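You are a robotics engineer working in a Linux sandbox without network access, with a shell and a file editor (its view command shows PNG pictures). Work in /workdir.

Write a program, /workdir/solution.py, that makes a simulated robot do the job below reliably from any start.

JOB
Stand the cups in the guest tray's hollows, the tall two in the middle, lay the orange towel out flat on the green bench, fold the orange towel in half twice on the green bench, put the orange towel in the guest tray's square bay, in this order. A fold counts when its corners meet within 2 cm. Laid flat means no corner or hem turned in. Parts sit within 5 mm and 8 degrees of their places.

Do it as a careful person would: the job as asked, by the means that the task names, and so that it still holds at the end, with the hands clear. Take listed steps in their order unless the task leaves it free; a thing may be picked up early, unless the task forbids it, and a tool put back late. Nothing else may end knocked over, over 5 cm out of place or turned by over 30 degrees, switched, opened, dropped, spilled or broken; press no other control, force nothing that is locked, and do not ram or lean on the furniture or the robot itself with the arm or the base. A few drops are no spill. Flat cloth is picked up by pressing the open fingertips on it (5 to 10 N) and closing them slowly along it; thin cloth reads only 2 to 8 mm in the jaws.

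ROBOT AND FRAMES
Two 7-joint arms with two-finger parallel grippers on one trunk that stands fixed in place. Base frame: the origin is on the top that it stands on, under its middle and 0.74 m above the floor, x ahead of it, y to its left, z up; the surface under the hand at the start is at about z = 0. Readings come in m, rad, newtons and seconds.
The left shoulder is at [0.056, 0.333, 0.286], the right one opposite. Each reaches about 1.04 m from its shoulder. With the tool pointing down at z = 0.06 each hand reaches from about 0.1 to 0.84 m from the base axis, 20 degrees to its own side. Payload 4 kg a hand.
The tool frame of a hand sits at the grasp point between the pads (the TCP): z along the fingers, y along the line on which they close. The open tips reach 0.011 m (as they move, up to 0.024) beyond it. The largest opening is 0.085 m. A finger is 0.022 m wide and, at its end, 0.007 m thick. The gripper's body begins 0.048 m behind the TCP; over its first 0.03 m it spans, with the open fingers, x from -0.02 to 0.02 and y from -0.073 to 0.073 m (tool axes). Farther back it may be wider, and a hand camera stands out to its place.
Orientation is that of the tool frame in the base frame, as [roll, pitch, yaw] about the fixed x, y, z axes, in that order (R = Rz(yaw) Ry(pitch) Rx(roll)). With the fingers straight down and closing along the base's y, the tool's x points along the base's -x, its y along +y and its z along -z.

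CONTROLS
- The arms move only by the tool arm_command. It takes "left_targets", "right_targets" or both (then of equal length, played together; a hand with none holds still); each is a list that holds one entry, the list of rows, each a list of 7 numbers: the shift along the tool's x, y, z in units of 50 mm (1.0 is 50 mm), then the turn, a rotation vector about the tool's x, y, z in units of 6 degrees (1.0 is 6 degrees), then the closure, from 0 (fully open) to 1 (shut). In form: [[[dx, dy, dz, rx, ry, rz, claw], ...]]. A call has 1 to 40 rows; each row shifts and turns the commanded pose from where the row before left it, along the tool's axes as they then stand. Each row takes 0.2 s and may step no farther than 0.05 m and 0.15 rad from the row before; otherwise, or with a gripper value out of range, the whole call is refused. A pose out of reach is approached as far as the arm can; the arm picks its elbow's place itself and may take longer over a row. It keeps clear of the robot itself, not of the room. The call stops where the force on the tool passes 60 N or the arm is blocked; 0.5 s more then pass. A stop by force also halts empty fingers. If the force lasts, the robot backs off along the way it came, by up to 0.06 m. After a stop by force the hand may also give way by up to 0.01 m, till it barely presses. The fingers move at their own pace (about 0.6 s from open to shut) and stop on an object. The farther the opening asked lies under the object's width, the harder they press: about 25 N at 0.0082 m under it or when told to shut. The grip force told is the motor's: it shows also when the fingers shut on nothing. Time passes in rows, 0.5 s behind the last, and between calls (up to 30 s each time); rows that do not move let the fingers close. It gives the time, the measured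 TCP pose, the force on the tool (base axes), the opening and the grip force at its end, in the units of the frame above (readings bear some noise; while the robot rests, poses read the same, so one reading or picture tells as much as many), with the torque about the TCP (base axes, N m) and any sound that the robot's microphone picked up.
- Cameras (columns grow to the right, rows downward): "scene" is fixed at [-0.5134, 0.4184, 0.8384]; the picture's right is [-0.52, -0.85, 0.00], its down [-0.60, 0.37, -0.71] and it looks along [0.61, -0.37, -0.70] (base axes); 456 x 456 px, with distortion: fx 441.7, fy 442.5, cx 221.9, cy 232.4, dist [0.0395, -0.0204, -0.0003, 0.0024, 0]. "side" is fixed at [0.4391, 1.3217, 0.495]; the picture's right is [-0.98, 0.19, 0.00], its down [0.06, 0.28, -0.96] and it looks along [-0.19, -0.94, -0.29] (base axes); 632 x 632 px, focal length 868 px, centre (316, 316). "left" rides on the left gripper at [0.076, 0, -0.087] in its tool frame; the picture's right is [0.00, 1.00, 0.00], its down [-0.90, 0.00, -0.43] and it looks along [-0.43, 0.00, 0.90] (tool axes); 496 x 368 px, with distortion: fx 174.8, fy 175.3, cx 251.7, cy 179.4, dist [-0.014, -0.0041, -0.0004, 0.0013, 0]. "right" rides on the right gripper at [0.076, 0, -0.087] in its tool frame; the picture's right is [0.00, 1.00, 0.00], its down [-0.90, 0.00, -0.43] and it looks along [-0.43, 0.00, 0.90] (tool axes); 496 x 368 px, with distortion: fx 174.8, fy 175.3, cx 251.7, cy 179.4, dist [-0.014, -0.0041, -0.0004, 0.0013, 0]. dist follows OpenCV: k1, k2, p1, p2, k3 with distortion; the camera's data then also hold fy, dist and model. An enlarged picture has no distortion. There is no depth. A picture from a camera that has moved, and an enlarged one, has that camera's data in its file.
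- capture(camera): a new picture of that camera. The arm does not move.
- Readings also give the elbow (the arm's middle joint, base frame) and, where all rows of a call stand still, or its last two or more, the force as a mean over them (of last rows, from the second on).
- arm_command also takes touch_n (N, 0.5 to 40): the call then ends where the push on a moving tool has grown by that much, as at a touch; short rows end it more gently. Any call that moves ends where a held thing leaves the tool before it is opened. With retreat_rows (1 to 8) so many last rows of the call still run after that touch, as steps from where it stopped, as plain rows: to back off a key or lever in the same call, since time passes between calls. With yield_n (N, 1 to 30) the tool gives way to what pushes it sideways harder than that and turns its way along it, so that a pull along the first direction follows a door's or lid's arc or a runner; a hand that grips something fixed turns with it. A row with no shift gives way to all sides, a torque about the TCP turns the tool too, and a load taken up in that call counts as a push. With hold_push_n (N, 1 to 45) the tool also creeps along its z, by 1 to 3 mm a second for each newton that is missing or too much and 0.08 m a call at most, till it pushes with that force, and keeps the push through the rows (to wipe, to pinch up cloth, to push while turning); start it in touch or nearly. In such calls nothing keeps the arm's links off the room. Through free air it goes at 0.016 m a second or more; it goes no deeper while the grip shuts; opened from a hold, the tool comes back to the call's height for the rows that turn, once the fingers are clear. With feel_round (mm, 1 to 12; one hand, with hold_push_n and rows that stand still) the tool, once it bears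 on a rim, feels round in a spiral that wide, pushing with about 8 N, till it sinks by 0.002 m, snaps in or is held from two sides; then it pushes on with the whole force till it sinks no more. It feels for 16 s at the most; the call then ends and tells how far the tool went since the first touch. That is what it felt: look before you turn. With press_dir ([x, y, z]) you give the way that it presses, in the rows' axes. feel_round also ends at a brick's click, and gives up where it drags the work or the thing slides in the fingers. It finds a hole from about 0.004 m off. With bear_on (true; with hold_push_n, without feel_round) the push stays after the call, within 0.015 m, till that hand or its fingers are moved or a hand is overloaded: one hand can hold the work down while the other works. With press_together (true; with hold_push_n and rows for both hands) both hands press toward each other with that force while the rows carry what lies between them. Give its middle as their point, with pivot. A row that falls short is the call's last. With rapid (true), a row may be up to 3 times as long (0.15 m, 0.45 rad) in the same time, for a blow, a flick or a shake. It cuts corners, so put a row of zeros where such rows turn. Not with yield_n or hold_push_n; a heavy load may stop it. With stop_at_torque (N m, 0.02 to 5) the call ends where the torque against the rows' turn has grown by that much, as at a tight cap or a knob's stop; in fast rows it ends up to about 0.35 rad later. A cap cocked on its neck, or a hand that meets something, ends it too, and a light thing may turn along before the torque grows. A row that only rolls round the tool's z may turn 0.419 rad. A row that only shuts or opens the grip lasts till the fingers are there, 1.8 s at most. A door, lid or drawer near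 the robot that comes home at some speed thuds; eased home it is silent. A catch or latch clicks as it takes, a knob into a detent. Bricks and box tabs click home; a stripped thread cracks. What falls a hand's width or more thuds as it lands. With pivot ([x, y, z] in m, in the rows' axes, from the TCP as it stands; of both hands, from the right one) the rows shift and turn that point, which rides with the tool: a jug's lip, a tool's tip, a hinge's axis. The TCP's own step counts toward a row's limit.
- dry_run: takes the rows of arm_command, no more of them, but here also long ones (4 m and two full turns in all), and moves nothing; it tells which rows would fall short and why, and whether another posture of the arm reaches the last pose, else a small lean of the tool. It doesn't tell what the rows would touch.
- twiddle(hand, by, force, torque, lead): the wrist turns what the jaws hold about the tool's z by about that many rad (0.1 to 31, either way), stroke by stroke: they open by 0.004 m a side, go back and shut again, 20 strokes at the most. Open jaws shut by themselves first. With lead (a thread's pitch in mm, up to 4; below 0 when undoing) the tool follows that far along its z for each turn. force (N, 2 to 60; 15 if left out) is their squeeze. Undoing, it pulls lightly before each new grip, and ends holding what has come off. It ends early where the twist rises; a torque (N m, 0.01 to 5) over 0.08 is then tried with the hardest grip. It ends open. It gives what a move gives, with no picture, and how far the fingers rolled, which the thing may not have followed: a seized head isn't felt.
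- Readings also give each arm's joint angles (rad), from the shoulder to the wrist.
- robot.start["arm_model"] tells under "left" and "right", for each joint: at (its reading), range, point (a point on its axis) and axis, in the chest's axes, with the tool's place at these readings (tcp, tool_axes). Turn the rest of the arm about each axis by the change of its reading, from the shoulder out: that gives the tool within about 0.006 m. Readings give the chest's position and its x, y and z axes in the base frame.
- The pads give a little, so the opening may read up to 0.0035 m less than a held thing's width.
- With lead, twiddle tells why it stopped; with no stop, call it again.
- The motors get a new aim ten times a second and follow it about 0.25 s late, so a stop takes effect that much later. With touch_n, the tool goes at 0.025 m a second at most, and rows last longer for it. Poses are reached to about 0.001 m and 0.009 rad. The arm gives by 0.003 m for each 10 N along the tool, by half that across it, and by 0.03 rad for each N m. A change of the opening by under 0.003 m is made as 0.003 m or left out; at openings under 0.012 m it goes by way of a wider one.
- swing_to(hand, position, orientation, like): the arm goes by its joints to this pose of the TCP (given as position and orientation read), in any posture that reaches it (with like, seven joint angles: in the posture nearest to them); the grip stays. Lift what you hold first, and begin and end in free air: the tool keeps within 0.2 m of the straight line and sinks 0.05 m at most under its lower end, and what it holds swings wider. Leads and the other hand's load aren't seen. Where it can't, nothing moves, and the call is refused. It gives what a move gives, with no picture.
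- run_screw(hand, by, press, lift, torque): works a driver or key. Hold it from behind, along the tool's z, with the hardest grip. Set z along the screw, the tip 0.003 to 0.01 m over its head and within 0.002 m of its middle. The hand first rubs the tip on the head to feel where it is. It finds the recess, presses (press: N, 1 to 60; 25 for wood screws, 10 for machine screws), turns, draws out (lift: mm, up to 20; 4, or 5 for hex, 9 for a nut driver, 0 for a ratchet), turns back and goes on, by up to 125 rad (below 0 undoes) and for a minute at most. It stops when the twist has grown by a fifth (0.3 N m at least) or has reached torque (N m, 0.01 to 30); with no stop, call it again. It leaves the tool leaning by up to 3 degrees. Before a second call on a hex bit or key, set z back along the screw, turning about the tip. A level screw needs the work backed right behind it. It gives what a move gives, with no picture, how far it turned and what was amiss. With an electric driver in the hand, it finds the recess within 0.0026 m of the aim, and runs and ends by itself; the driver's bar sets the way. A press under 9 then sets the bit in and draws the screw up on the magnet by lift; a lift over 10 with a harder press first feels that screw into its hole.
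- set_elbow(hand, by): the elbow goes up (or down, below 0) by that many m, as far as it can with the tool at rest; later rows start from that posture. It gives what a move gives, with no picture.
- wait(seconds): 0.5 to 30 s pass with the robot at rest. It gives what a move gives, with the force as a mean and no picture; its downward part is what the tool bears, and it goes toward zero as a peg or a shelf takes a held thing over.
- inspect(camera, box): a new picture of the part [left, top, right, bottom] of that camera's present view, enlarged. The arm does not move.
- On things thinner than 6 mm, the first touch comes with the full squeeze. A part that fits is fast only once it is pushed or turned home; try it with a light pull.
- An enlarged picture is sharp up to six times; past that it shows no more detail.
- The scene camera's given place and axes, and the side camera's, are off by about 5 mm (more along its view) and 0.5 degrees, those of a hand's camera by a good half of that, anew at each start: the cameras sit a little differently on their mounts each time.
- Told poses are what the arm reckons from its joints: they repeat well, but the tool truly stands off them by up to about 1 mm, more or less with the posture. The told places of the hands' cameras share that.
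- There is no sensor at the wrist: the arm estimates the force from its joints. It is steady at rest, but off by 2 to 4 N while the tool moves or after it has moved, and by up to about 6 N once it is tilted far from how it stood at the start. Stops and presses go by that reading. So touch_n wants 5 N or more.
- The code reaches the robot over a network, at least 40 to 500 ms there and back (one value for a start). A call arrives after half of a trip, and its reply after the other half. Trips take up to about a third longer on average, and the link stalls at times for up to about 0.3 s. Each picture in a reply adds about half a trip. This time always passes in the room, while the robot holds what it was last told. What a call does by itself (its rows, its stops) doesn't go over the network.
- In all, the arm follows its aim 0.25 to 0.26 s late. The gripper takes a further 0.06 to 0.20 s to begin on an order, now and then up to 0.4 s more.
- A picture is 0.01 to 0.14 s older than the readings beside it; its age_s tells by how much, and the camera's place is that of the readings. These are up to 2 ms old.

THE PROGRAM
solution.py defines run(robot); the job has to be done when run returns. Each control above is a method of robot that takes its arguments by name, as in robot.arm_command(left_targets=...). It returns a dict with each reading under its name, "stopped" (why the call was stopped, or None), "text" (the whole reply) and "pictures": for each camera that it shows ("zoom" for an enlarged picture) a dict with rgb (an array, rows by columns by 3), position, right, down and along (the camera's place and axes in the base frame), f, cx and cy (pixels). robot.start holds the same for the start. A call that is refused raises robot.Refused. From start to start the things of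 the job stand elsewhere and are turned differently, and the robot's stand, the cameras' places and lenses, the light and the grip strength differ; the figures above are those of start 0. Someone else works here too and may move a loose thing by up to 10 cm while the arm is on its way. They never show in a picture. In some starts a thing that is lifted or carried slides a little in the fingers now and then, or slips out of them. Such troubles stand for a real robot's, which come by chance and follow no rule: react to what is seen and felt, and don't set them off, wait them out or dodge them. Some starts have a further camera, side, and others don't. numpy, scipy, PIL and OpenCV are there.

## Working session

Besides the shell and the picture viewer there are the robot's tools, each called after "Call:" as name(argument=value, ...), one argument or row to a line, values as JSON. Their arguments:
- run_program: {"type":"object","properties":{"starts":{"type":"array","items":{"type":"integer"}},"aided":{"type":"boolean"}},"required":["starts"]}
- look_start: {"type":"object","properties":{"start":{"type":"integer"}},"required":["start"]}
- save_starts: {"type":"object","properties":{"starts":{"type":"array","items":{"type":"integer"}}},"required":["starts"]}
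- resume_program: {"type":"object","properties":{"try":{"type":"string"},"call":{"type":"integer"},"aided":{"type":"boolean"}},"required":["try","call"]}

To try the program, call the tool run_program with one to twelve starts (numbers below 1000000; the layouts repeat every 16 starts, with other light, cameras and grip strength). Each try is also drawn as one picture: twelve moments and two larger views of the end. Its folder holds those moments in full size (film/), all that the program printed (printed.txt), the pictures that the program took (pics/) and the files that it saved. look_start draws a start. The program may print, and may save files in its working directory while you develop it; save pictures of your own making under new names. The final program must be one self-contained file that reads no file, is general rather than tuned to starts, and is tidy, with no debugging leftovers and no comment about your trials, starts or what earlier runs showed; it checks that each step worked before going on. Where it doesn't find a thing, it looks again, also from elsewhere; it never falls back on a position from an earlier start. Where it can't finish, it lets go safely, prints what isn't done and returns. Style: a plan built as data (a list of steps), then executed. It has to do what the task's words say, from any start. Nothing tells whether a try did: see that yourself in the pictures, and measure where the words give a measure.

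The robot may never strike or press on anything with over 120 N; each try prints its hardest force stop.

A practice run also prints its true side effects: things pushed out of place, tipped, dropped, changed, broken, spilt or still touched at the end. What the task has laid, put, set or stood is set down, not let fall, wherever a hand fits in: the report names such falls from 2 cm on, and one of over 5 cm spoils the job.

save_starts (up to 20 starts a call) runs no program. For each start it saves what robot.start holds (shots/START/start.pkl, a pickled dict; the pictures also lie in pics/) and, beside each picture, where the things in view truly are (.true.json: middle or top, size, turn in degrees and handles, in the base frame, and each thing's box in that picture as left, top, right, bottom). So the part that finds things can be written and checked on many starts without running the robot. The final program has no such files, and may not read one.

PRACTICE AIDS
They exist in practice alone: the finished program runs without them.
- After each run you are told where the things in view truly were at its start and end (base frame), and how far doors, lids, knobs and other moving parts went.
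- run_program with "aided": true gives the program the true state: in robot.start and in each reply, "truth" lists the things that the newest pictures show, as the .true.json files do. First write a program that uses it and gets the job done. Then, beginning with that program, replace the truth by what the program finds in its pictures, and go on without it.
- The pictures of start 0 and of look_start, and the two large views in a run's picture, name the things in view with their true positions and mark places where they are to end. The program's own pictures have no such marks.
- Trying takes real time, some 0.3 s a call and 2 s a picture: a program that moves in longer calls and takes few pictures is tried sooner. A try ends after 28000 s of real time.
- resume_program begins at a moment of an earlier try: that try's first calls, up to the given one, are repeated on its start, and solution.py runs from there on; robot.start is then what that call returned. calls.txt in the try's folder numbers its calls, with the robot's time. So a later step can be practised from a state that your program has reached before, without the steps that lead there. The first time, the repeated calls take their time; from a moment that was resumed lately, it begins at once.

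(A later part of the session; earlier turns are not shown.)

View /workdir/tmp/m.png

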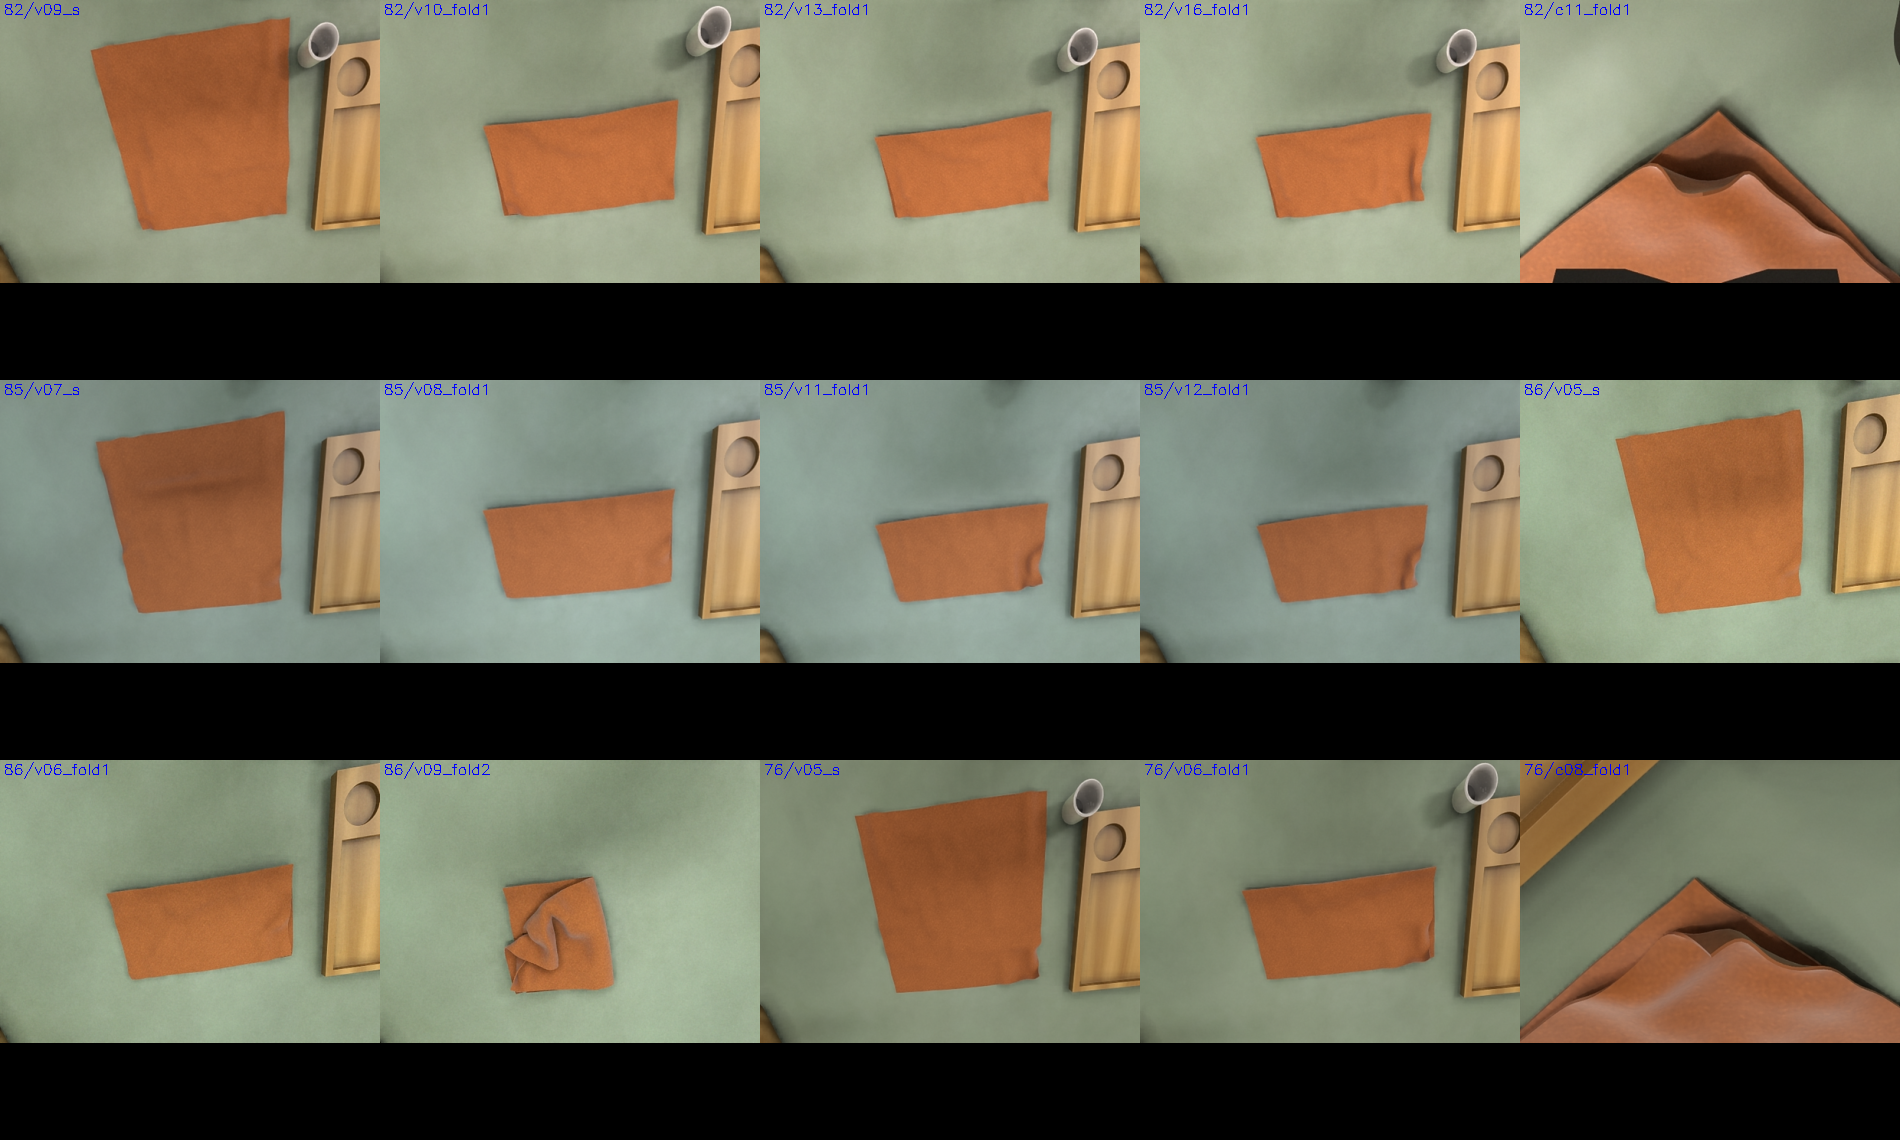

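```bash
cd /workdir; ls src dev; wc -l src/*.py; cat src/10_core.py
```

```text
dev:
c1.py
callno.py
core_v1.py
cp1.py
cv.py
cz.py
cz2.py
devhead.py
devtail.py
e1.py
e10.py
e10head.py
e10lib.py
e11.py
e12.py
e13.py
e14.py
e14lib.py
e15.py
e15lib.py
e16.py
e17.py
e17lib.py
e18.py
e19.py
e2.py
e20.py
e3.py
e4.py
e5.py
e6.py
e6lib.py
e7.py
e8.py
e9.py
f1.py
f1err.py
fake.py
fk.py
fk2.py
fk3.py
fk4.py
fk5.py
fk6.py
fk7.py
fk8.py
fk9.py
flat.py
fold_midline.py
gapchk.py
kmont.py
lib0.py
lost.py
lost2.py
mk.sh
mk2.sh
mk3.sh
mont.py
nocups.py
o9.py
off1.py
off2.py
off3.py
off4.py
off5.py
off6.py
off7.py
off8.py
pack.py
passes.py
pm.py
pm2.py
raw.py
rs.py
s.sh
seq.py
sh.sh
slip.py
src_v23
src_v29
src_v30
src_v40
src_v41
src_v42
src_v50
src_v55
src_v56
sum10.py
sum9.py
tail.py
tips.py
tp.py
trk.py
v.sh
vm.py
x1.py
x10.py
x11.py
x12.py
x13.py
x2.py
x3.py
x4.py
x5.py
x6.py
x7.py
x8.py
x9.py
xlib.py

src:
10_core.py
20_tray.py
22_cups.py
24_cupmove.py
26_cupdo.py
30_outline.py
40_cloth.py
45_spread.py
48_corners.py
50_fold.py
60_plan.py
  486 src/10_core.py
  169 src/20_tray.py
   82 src/22_cups.py
  118 src/24_cupmove.py
  126 src/26_cupdo.py
  151 src/30_outline.py
   59 src/40_cloth.py
  195 src/45_spread.py
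  108 src/48_corners.py
  199 src/50_fold.py
  111 src/60_plan.py
 1804 total
"""Sets out a guest tray: cups into its hollows, the towel laid flat, folded twice and put in its bay."""
from dataclasses import dataclass, replace
from functools import cached_property, lru_cache
from itertools import permutations, product
from typing import Callable

import cv2
import numpy as np
from scipy import ndimage
from scipy.optimize import least_squares
from scipy.spatial.transform import Rotation

HANDS = ("left", "right")
SIDE = {"left": 1.0, "right": -1.0}
OTHER = {"left": "right", "right": "left"}
AHEAD, LEFT = np.eye(2)

# The robot (m, rad).
MAX_OPENING = 0.085
UPPER_ARM, FOREARM, WRIST_TO_TCP = 0.42, 0.314, 0.31
WRIST_RANGE = (0.272, 0.715)         # distance from shoulder to wrist at which an arm moves freely
TURN_RANGE = (0.15, 6.1)             # heading from the arm's own bearing, toward its own side
LEAST_BEND = 0.15                    # of the wrist; straighter, it may flip over
ELBOW_SWING = 0.45                   # twist of the forearm from which on the elbow counts as swung out
ABOVE = 0.11                         # height of the fingertips that clears all that stands on the bench
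LEAST_GAP = 0.008                    # between the two arms
FAR_LIMIT = 0.64                     # beyond this x the hands keep as little of themselves as they can
LEANS = np.radians([0, 3, -3, 6, -6, 9, -9, 12, -12, 15, -15, 18, -18])
FINGERS_DOWN = np.diag([-1.0, 1.0, -1.0])
FINGER = np.array([(0.006, 0.003, back, 0.005) for back in (0.005, 0.015, 0.025, 0.035)]  # from the tip: x, out, back, radius
                  + [(0.005, 0.013, 0.044, 0.01), (0.005, 0.025, 0.052, 0.01), (0.013, 0.01, 0.057, 0.008)])
CAMERA_PLACE = np.array([0.076, 0.0, -0.087])
CAMERA_AXES = np.array([[0.0, 1.0, 0.0], [-0.9026, 0.0, -0.4305], [-0.4305, 0.0, 0.9026]]).T


class Trouble(Exception):
    """A move or a step that did not work out."""


def unit(v):
    return np.asarray(v, float) / np.linalg.norm(v)


def dist(a, b):
    return float(np.linalg.norm(np.asarray(a) - np.asarray(b)))


def bearing(v):
    return float(np.arctan2(v[1], v[0]))


def toward(angle):
    return np.array([np.cos(angle), np.sin(angle)])


def leftward(v):
    return np.array([-v[1], v[0]])


def wrap(angle, period=2 * np.pi):
    return (angle + period / 2) % period - period / 2


def at_height(xy, z):
    xy = np.asarray(xy, float)
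    return np.concatenate([xy, np.full(xy.shape[:-1] + (1,), z)], axis=-1)


def tip_reach(opening):
    """How far the fingertips stand beyond the TCP at this opening."""
    return 0.0238 - 0.0128 * (opening / MAX_OPENING) ** 3


def elbow_offset(wrist):
    """Where the raised elbow is, for a wrist at this offset from the shoulder."""
    reach = np.linalg.norm(wrist)
    along = (UPPER_ARM ** 2 - FOREARM ** 2 + reach ** 2) / (2 * reach)
    return along * wrist / reach + np.sqrt(max(UPPER_ARM ** 2 - along ** 2, 0)) * unit([0, 0, 1] - wrist * wrist[2] / reach ** 2)


# ---------------------------------------------------------------- moving

@dataclass(frozen=True, eq=False)
class Pose:
    """A hand with its fingers down, by the place of its fingertips. The camera looks at them toward `heading` and
    the jaws close across it; `lean` carries the wrist toward the heading and `roll` to the right of it."""
    xy: np.ndarray
    z: float
    heading: float = 0.0
    opening: float = MAX_OPENING
    lean: float = 0.0
    roll: float = 0.0

    @cached_property
    def axes(self):
        heading, lean, roll = (cv2.Rodrigues(turn)[0] for turn in np.diag(np.float64([self.roll, self.lean, self.heading]))[::-1])
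        return heading @ lean @ roll @ FINGERS_DOWN

    @cached_property
    def position(self):
        """Where the TCP is."""
        return at_height(self.xy, self.z) - tip_reach(self.opening) * self.axes[:, 2]

    def but(self, **changes):
        return replace(self, **changes)

    def shifted(self, by=(0.0, 0.0), up=0.0):
        return replace(self, xy=self.xy + np.asarray(by), z=self.z + up)

    def drawn_back(self, z):
        """This pose, drawn back along the fingers till their tips are at height z."""
        return self.shifted(self.axes[:2, 2] * (z - self.z) / self.axes[2, 2], z - self.z)

    def turned(self, halves):
        """The same grip, with the hand turned by so many half turns."""
        sign = -1 if halves % 2 else 1
        return replace(self, heading=self.heading + halves * np.pi, lean=sign * self.lean, roll=sign * self.roll)

    @cached_property
    def balls(self):
        """Balls (x, y, z, radius) that fill the hand behind its fingers, the camera and the wrist."""
        knuckle = 0.026 + 0.28 * self.opening
        balls = np.array([[0, knuckle, -0.065, 0.025], [0, -knuckle, -0.065, 0.025], [*CAMERA_PLACE, 0.03],
                          [0.05, 0.02, -0.145, 0.03], [0.05, -0.02, -0.145, 0.03], [-0.038, 0, -0.115, 0.022],
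                          [0, 0, -0.11, 0.045],
                          [0, 0, -0.17, 0.048], [0, 0, -0.24, 0.052], [0, 0, -WRIST_TO_TCP, 0.06]])
        balls[:, :3] = self.position + balls[:, :3] @ self.axes.T
        return balls

    @cached_property
    def finger_balls(self):
        """Balls that fill the fingers."""
        balls = np.vstack([(FINGER + [0, self.opening / 2, 0, 0]) * [i, j, -1, 1] for i, j in product((1, -1), repeat=2)])
        balls[:, :3] = at_height(self.xy, self.z) + balls[:, :3] @ self.axes.T
        return balls

    def blend(self, other, f):
        return Pose(**{name: (1 - f) * getattr(self, name) + f * getattr(other, name) for name in self.__dataclass_fields__})


class Rig:
    """The robot's arms, and the left hand's camera."""

    def __init__(self, robot):
        self.robot = robot
        self.state = dict(robot.start)
        chest = np.array(self.state["chest position"])
        self.shoulder = {h: np.array([0.06, 0.33 * SIDE[h], 0.0]) + chest for h in HANDS}
        self.lens = robot.start["pictures"].get("left")
        self.mount = np.zeros(6)
        self.aim, self.pose = {}, {}
        for h in HANDS:
            self._take_reading(h, min(self.width(h), MAX_OPENING))

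    def measured(self, hand):
        return (np.array(self.state[hand + "_position"], float),
                Rotation.from_euler("xyz", self.state[hand + "_orientation"]).as_matrix())

    def width(self, hand):
        return self.state[hand + "_width"]

    def force(self, hand):
        return np.array(self.state[hand + "_force"], float)

    def read_pose(self, hand):
        return self._pose_at(hand, self.pose[hand].opening)

    def _pose_at(self, hand, opening):
        position, axes = self.measured(hand)
        heading, lean, roll = Rotation.from_matrix(axes @ FINGERS_DOWN).as_euler("ZYX")
        tips = position + tip_reach(opening) * axes[:, 2]
        wound = bearing(position - self.shoulder[hand]) + SIDE[hand] * (np.pi - self.state[hand + "_joint angles"][6])
        return Pose(tips[:2], tips[2], wound + wrap(heading - wound), opening, lean, roll)

    def _take_reading(self, hand, opening):
        self.aim[hand], self.pose[hand] = self.measured(hand), self._pose_at(hand, opening)

    def wrist_offset(self, hand, pose):
        return pose.position - WRIST_TO_TCP * pose.axes[:, 2] - self.shoulder[hand]

    def wrist_turn(self, hand, pose):
        return SIDE[hand] * (pose.heading - bearing(self.wrist_offset(hand, pose)))

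    def wrist_bend(self, hand, pose):
        """How far the fingers point inward from the line of the forearm."""
        out = self.wrist_offset(hand, pose)
        forearm, level = out - elbow_offset(out), unit([out[0], out[1], 0])
        return np.arctan2(forearm @ level, -forearm[2]) - np.arctan2(pose.axes[:, 2] @ level, -pose.axes[2, 2])

    def reaches(self, hand, pose):
        return (WRIST_RANGE[0] - 1e-6 <= np.linalg.norm(self.wrist_offset(hand, pose)) <= WRIST_RANGE[1] + 1e-6
                and TURN_RANGE[0] <= self.wrist_turn(hand, pose) <= TURN_RANGE[1] and self.wrist_bend(hand, pose) > LEAST_BEND)

    def leaned(self, hand, pose):
        """This pose with the least lean at which the arm reaches it, or None."""
        tries = (pose.but(lean=pose.lean + lean) for lean in LEANS)
        return next((p for p in tries if self.reaches(hand, p)), None)

    def eased(self, hand, poses):
        return [self.leaned(hand, p) or p for p in poses]

    @lru_cache(maxsize=2000)
    def arm_balls(self, hand, pose):
        """Balls that fill the hand and the forearm."""
        out = self.wrist_offset(hand, pose)
        forearm = self.shoulder[hand] + np.linspace(out, elbow_offset(out), 7)[1:]
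        return np.vstack([pose.balls, at_height(forearm, 0.052)])

    def gap(self, left, right):
        """The room between the two arms in these poses."""
        a, b = self.arm_balls("left", left), self.arm_balls("right", right)
        return (np.linalg.norm(a[:, None, :3] - b[:, :3], axis=-1) - a[:, 3:] - b[:, 3]).min()

    def keep_apart(self, ways):
        """Whether the arms stay clear of each other as they come to their ways and go along them together."""
        left, right = (ways[h][0].but(z=ABOVE) for h in HANDS)
        coming = self.way_over("right", self.parked("right", right.heading), right)
        return all(self.gap(*pair) > LEAST_GAP for pair in (*zip(ways["left"], ways["right"]), *product([left], coming)))

    def fits(self, hand, way):
        """Each way to turn these poses by half turns and lean them so that the arm reaches them all, with its cost."""
        for halves in range(-3, 4):
            poses = [p.turned(halves) for p in way]
            if all(-0.5 < self.wrist_turn(hand, p) < 7 for p in poses):
                poses = [self.leaned(hand, p) for p in poses]
                if all(poses):
                    far_side = max((p.balls[:, 0] + p.balls[:, 3]).max() for p in poses) - FAR_LIMIT
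                    yield (max(abs(p.lean) for p in poses) + 20 * max(far_side, 0)
                           + 0.02 * abs(poses[0].heading - self.pose[hand].heading)), poses

    def fit(self, hand, way):
        """The easiest of these, or None."""
        return min(self.fits(hand, way), key=lambda fit: fit[0], default=(None, None))[1]

    def easiest_pair(self, choices, join=lambda ways: ways):
        """Of each hand's (cost, poses), the cheapest two that keep the arms apart, or None.
        `join` adapts the two ways to each other."""
        pairs = []
        for (cost, left), (other_cost, right) in product(choices["left"], choices["right"]):
            gap = self.gap(left[0], right[0])
            if gap > LEAST_GAP:
                pairs.append((cost + other_cost + max(0.025 - gap, 0), {"left": left, "right": right}))
        joined = (join(ways) for _, ways in sorted(pairs, key=lambda pair: pair[0])[:200])
        return next((ways for ways in joined if self.keep_apart(ways)), None)

    def fit_all(self, ways):
        """These ways of one or both hands, fitted to the arms."""
        if len(ways) == 2:
            fitted = self.easiest_pair({h: list(self.fits(h, way)) for h, way in ways.items()})
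        else:
            fitted = {h: self.fit(h, way) for h, way in ways.items()}
        if not (fitted and all(fitted.values())):
            raise Trouble("the hands do not get there")
        return fitted

    def _poses(self, ways, step):
        poses = {h: [self.pose[h]] for h in ways}
        for goals in zip(*ways.values()):
            legs = [(poses[h][-1], goal) for h, goal in zip(ways, goals)]
            count = max(max(dist(a.position, b.position) / step,
                            dist((a.heading, a.lean, a.roll), (b.heading, b.lean, b.roll)) / 0.125) for a, b in legs)
            count = max(1, int(np.ceil(count - 1e-6)))
            for h, (a, b) in zip(ways, legs):
                poses[h] += [a.blend(b, (i + 1) / count) for i in range(count)]
        return {h: p[1:] for h, p in poses.items()}

    def _rows(self, hand, poses):
        position, axes = self.aim[hand]
        rows = []
        for pose in poses:
            shift = axes.T @ (pose.position - position) / 0.05
            turn = Rotation.from_matrix(axes.T @ pose.axes).as_rotvec() / np.radians(6)
            claw = np.clip(1 - pose.opening / MAX_OPENING, 0, 1)
            rows.append([float(v) for v in (*shift, *turn, claw)])
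            position, axes = pose.position, pose.axes
        return [rows]

    def call(self, control, **arguments):
        try:
            reply = getattr(self.robot, control)(**arguments)
        except self.robot.Refused as refusal:
            raise Trouble(f"{control} was refused ({refusal})")
        self.state.update(reply)
        note_reply(self, control, reply)  # DEV
        return reply

    def move(self, ways, step=0.04, pressing=False, **options):
        """Take each hand through its list of poses, together. Returns True where a touch or a lost
        load ended the move early; raises Trouble where an arm was blocked or fell short."""
        poses = self._poses(ways, step)
        for first in range(0, len(next(iter(poses.values()))), 40):
            part = {h: p[first:first + 40] for h, p in poses.items()}
            reply = self.call("arm_command", **{h + "_targets": self._rows(h, p) for h, p in part.items()}, **options)
            astray = max(dist(self.measured(h)[0], p[-1].position) for h, p in part.items()) > 0.012
            for h, p in part.items():
                if reply["stopped"] or astray:
                    self._take_reading(h, p[-1].opening)
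                else:
                    self._arrive(h, p[-1], 0.0 if pressing else 0.5)
            if reply["stopped"] and "blocked" not in reply["stopped"]:
                return True
            if reply["stopped"] or astray:
                raise Trouble("an arm did not get to its pose")
        return False

    def _arrive(self, hand, goal, share):
        """Keep track of the pose that the robot aims at, which the next rows start from."""
        position, axes = self.measured(hand)
        lag = Rotation.from_matrix(goal.axes.T @ axes).as_rotvec()
        self.aim[hand] = (goal.position + share * (position - goal.position),
                          goal.axes @ Rotation.from_rotvec(share * lag).as_matrix())
        self.pose[hand] = goal

    def go(self, hand, *poses, **options):
        return self.move({hand: list(poses)}, **options)

    def within_reach(self, hand, pose):
        """This pose, shifted toward the shoulder or away from it as far as the arm needs."""
        out = self.wrist_offset(hand, pose)
        limits = np.sqrt(np.maximum(np.square(WRIST_RANGE) - out[2] ** 2, 0))
        return pose.shifted(unit(out[:2]) * np.clip(np.hypot(*out[:2]), *limits) - out[:2])

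    def upright(self, hand, pose):
        """This pose without its lean, under the same place of the wrist."""
        return pose.but(xy=(self.shoulder[hand] + self.wrist_offset(hand, pose))[:2], lean=0.0, roll=0.0)

    def round_shoulder(self, hand, start, end, f, wider=0.0):
        """The pose at share f of the way from start to end, with the wrist on a curve round the shoulder."""
        a, b = (self.wrist_offset(hand, p)[:2] for p in (start, end))
        out = (1 - f) * np.hypot(*a) + f * np.hypot(*b) + wider * np.sin(np.pi * f)
        pose = start.blend(end, f)
        wrist = out * toward((1 - f) * bearing(a) + f * bearing(b))
        return self.within_reach(hand, pose.shifted(wrist - self.wrist_offset(hand, pose)[:2]))

    def way_over(self, hand, start, goal):
        """The way from one pose to another, upright and over everything on the bench."""
        ends = [p.but(z=max(p.z, ABOVE)) for p in (start, goal)]
        way = [self.round_shoulder(hand, *ends, f) for f in np.linspace(0, 1, 6)]
        if abs(goal.heading - start.heading) > 1:
            way[1:-1] = [self.within_reach(hand, self.upright(hand, p)) for p in way[1:-1]]
        return way + [goal]

    def travel(self, goals):
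        self.move({h: self.way_over(h, self.pose[h], goal) for h, goal in goals.items()}, step=0.042)
        for h in goals:
            self.raise_elbow(h)

    def raise_elbow(self, hand):
        """Bring the elbow back over the arm if it has swung out."""
        if abs(self.state[hand + "_joint angles"][4]) > ELBOW_SWING:
            self.call("set_elbow", hand=hand, by=0.3)
            self._take_reading(hand, self.pose[hand].opening)

    def parked(self, hand, heading):
        return Pose(np.array([0.38, 0.48 * SIDE[hand]]), 0.22, SIDE[hand] * np.clip(SIDE[hand] * heading, 0.7, 6.3))

    def park(self, hand):
        goal = self.parked(hand, self.pose[hand].heading)
        if dist(self.pose[hand].position, goal.position) > 0.01:
            self.travel({hand: goal})

    def approach(self, goals):
        """Travel so that the hands do their turning while they are well apart."""
        self.park("right")
        if "right" not in goals:
            return self.travel(goals)
        left = goals.get("left", self.parked("left", self.pose["left"].heading))
        self.travel({"left": left, "right": self.parked("right", goals["right"].heading)})
        self.travel({"right": goals["right"]})

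    def unwind(self, hand):
        """Bring the arm to the posture that all moves reckon with: shoulder forward, elbow up."""
        angles = self.state[hand + "_joint angles"]
        if angles[1] < -0.3 or angles[5] < 0 or max(abs(angles[2]), abs(angles[4])) > 2.2:
            angle = np.clip(bearing(self.wrist_offset(hand, self.pose[hand])), -0.6, 0.6)
            ready = Pose(self.shoulder[hand][:2] + 0.38 * toward(angle), 0.3, angle + SIDE[hand] * 1.0)
            self.call("swing_to", hand=hand, position=ready.position.tolist(), like=[-angle, 0.4, 0, 1.5, 0, 1.3, np.pi - 1.0],
                      orientation=Rotation.from_matrix(ready.axes).as_euler("xyz").tolist())
            self._take_reading(hand, self.pose[hand].opening)

    def look_from(self, xy, z, turn=None):
        """Hold the left hand open over this place, or as near as it gets. `turn` is its heading from the arm's bearing."""
        if turn is None:
            turn = np.clip(self.wrist_turn("left", self.pose["left"]), 0.3, 5.9)
        self.park("right")
        self.unwind("left")
        self.travel({"left": self.within_reach("left", Pose(np.asarray(xy), z, bearing(xy - self.shoulder["left"][:2]) + turn))})

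    def picture(self):
        return Picture(self.call("capture", camera="left")["pictures"]["left"], self.mount)

    def close_up(self, points):
        """An enlarged picture that holds these points."""
        self.lens = self.lens or self.picture().data
        position, axes = self.measured("left")
        seen = (points - position - axes @ CAMERA_PLACE) @ axes @ CAMERA_AXES
        pixels = [self.lens["cx"], self.lens["cy"]] + self.lens["f"] * seen[:, :2] / np.maximum(seen[:, 2:], 0.02)
        size = np.array(self.lens["rgb"].shape[1::-1])
        low = np.clip(pixels.min(0), 0, size - 40)
        high = np.clip(pixels.max(0), low + 40, size)
        return Picture(self.call("inspect", camera="left", box=[int(v) for v in (*low, *high)])["pictures"]["zoom"], self.mount)


# ---------------------------------------------------------------- pictures

class Picture:
    """A picture with its camera. `mount` corrects the camera's told place (m) and axes (rad)."""

    def __init__(self, data, mount=None):
        self.data = data
        self.rgb = np.asarray(data["rgb"], np.float32)
        self.axes = np.stack([data["right"], data["down"], data["along"]], axis=1).astype(float)
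        self.position = np.array(data["position"], float)
        if mount is not None:
            self.position = self.position + self.axes @ mount[:3]
            self.axes = self.axes @ Rotation.from_rotvec(mount[3:]).as_matrix()
        self.focal = np.array([data["f"], data.get("fy", data["f"])])
        self.centre = np.array([data["cx"], data["cy"]])

    def project(self, points):
        seen = (points - self.position) @ self.axes
        depth = np.maximum(seen[..., 2], 1e-3)
        x, y = np.clip(seen[..., 0] / depth, -2, 2), np.clip(seen[..., 1] / depth, -2, 2)
        if self.data.get("dist") is not None:
            k1, k2, p1, p2, k3 = self.data["dist"]
            r2 = x * x + y * y
            k = 1 + r2 * (k1 + r2 * (k2 + r2 * k3))
            x, y = (x * k + 2 * p1 * x * y + p2 * (r2 + 2 * x * x), y * k + p1 * (r2 + 2 * y * y) + 2 * p2 * x * y)
        return self.centre + self.focal * np.stack([x, y], axis=-1)

    def on_plane(self, pixels, z):
        """Where pixels of an enlarged picture lie at height z."""
        rays = at_height((pixels - self.centre) / self.focal, 1.0) @ self.axes.T
        return (self.position + rays * ((z - self.position[2]) / rays[..., 2])[..., None])[..., :2]

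    def sample(self, points):
        """The colours at a grid of points, and which of these are in the picture."""
        pixels = self.project(points).astype(np.float32)
        inside = np.all((pixels >= 1) & (pixels <= np.array(self.rgb.shape[1::-1]) - 2), axis=-1)
        colours = cv2.remap(self.rgb, pixels[..., 0], pixels[..., 1], cv2.INTER_LINEAR, borderMode=cv2.BORDER_REPLICATE)
        return colours, inside


def redness(rgb):
    return np.log((rgb[..., 0] + 3) / (rgb[..., 1] + 3))


def yellowness(rgb):
    return np.log((rgb[..., 1] + 3) / (rgb[..., 2] + 3))


class TopView:
    """A picture laid out on the plane at height z: rows run along x, columns along y."""

    def __init__(self, picture, centre, half, z, cell=0.001):
        self.picture, self.cell = picture, cell
        self.origin = np.asarray(centre, float) - half
        counts = np.round(2 * np.broadcast_to(half, 2) / cell).astype(int) + 1
        self.grid = self.origin + cell * np.stack(np.indices(counts), axis=-1)
        self.rgb, self.seen = picture.sample(at_height(self.grid, z))
        smooth = cv2.GaussianBlur(self.rgb, (0, 0), 0.8)
        red, yellow = redness(smooth), yellowness(smooth)
        green = self.seen & (red < 0.08) & (red > -0.25) & (yellow - red > 0.13)
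        self.bench = np.median(smooth[green], axis=0) if green.sum() > 200 else np.array([130.0, 140.0, 118.0])
        self.red = red - redness(self.bench)
        self.yellow = yellow - yellowness(self.bench)

    def place(self, cells):
        return self.origin + self.cell * np.asarray(cells, float)

    def value(self, field, xy):
        cells = (np.asarray(xy) - self.origin) / self.cell
        return ndimage.map_coordinates(np.asarray(field, np.float32), np.moveaxis(cells, -1, 0), order=1)


def square(centre, half, z):
    return at_height(centre + half * np.array([[1, 1], [1, -1], [-1, -1], [-1, 1]]), z)


def disc(radius):
    return cv2.getStructuringElement(cv2.MORPH_ELLIPSE, (2 * radius + 1, 2 * radius + 1))


def opened(mask, radius):
    return cv2.morphologyEx(mask.astype(np.uint8), cv2.MORPH_OPEN, disc(radius)) > 0
```

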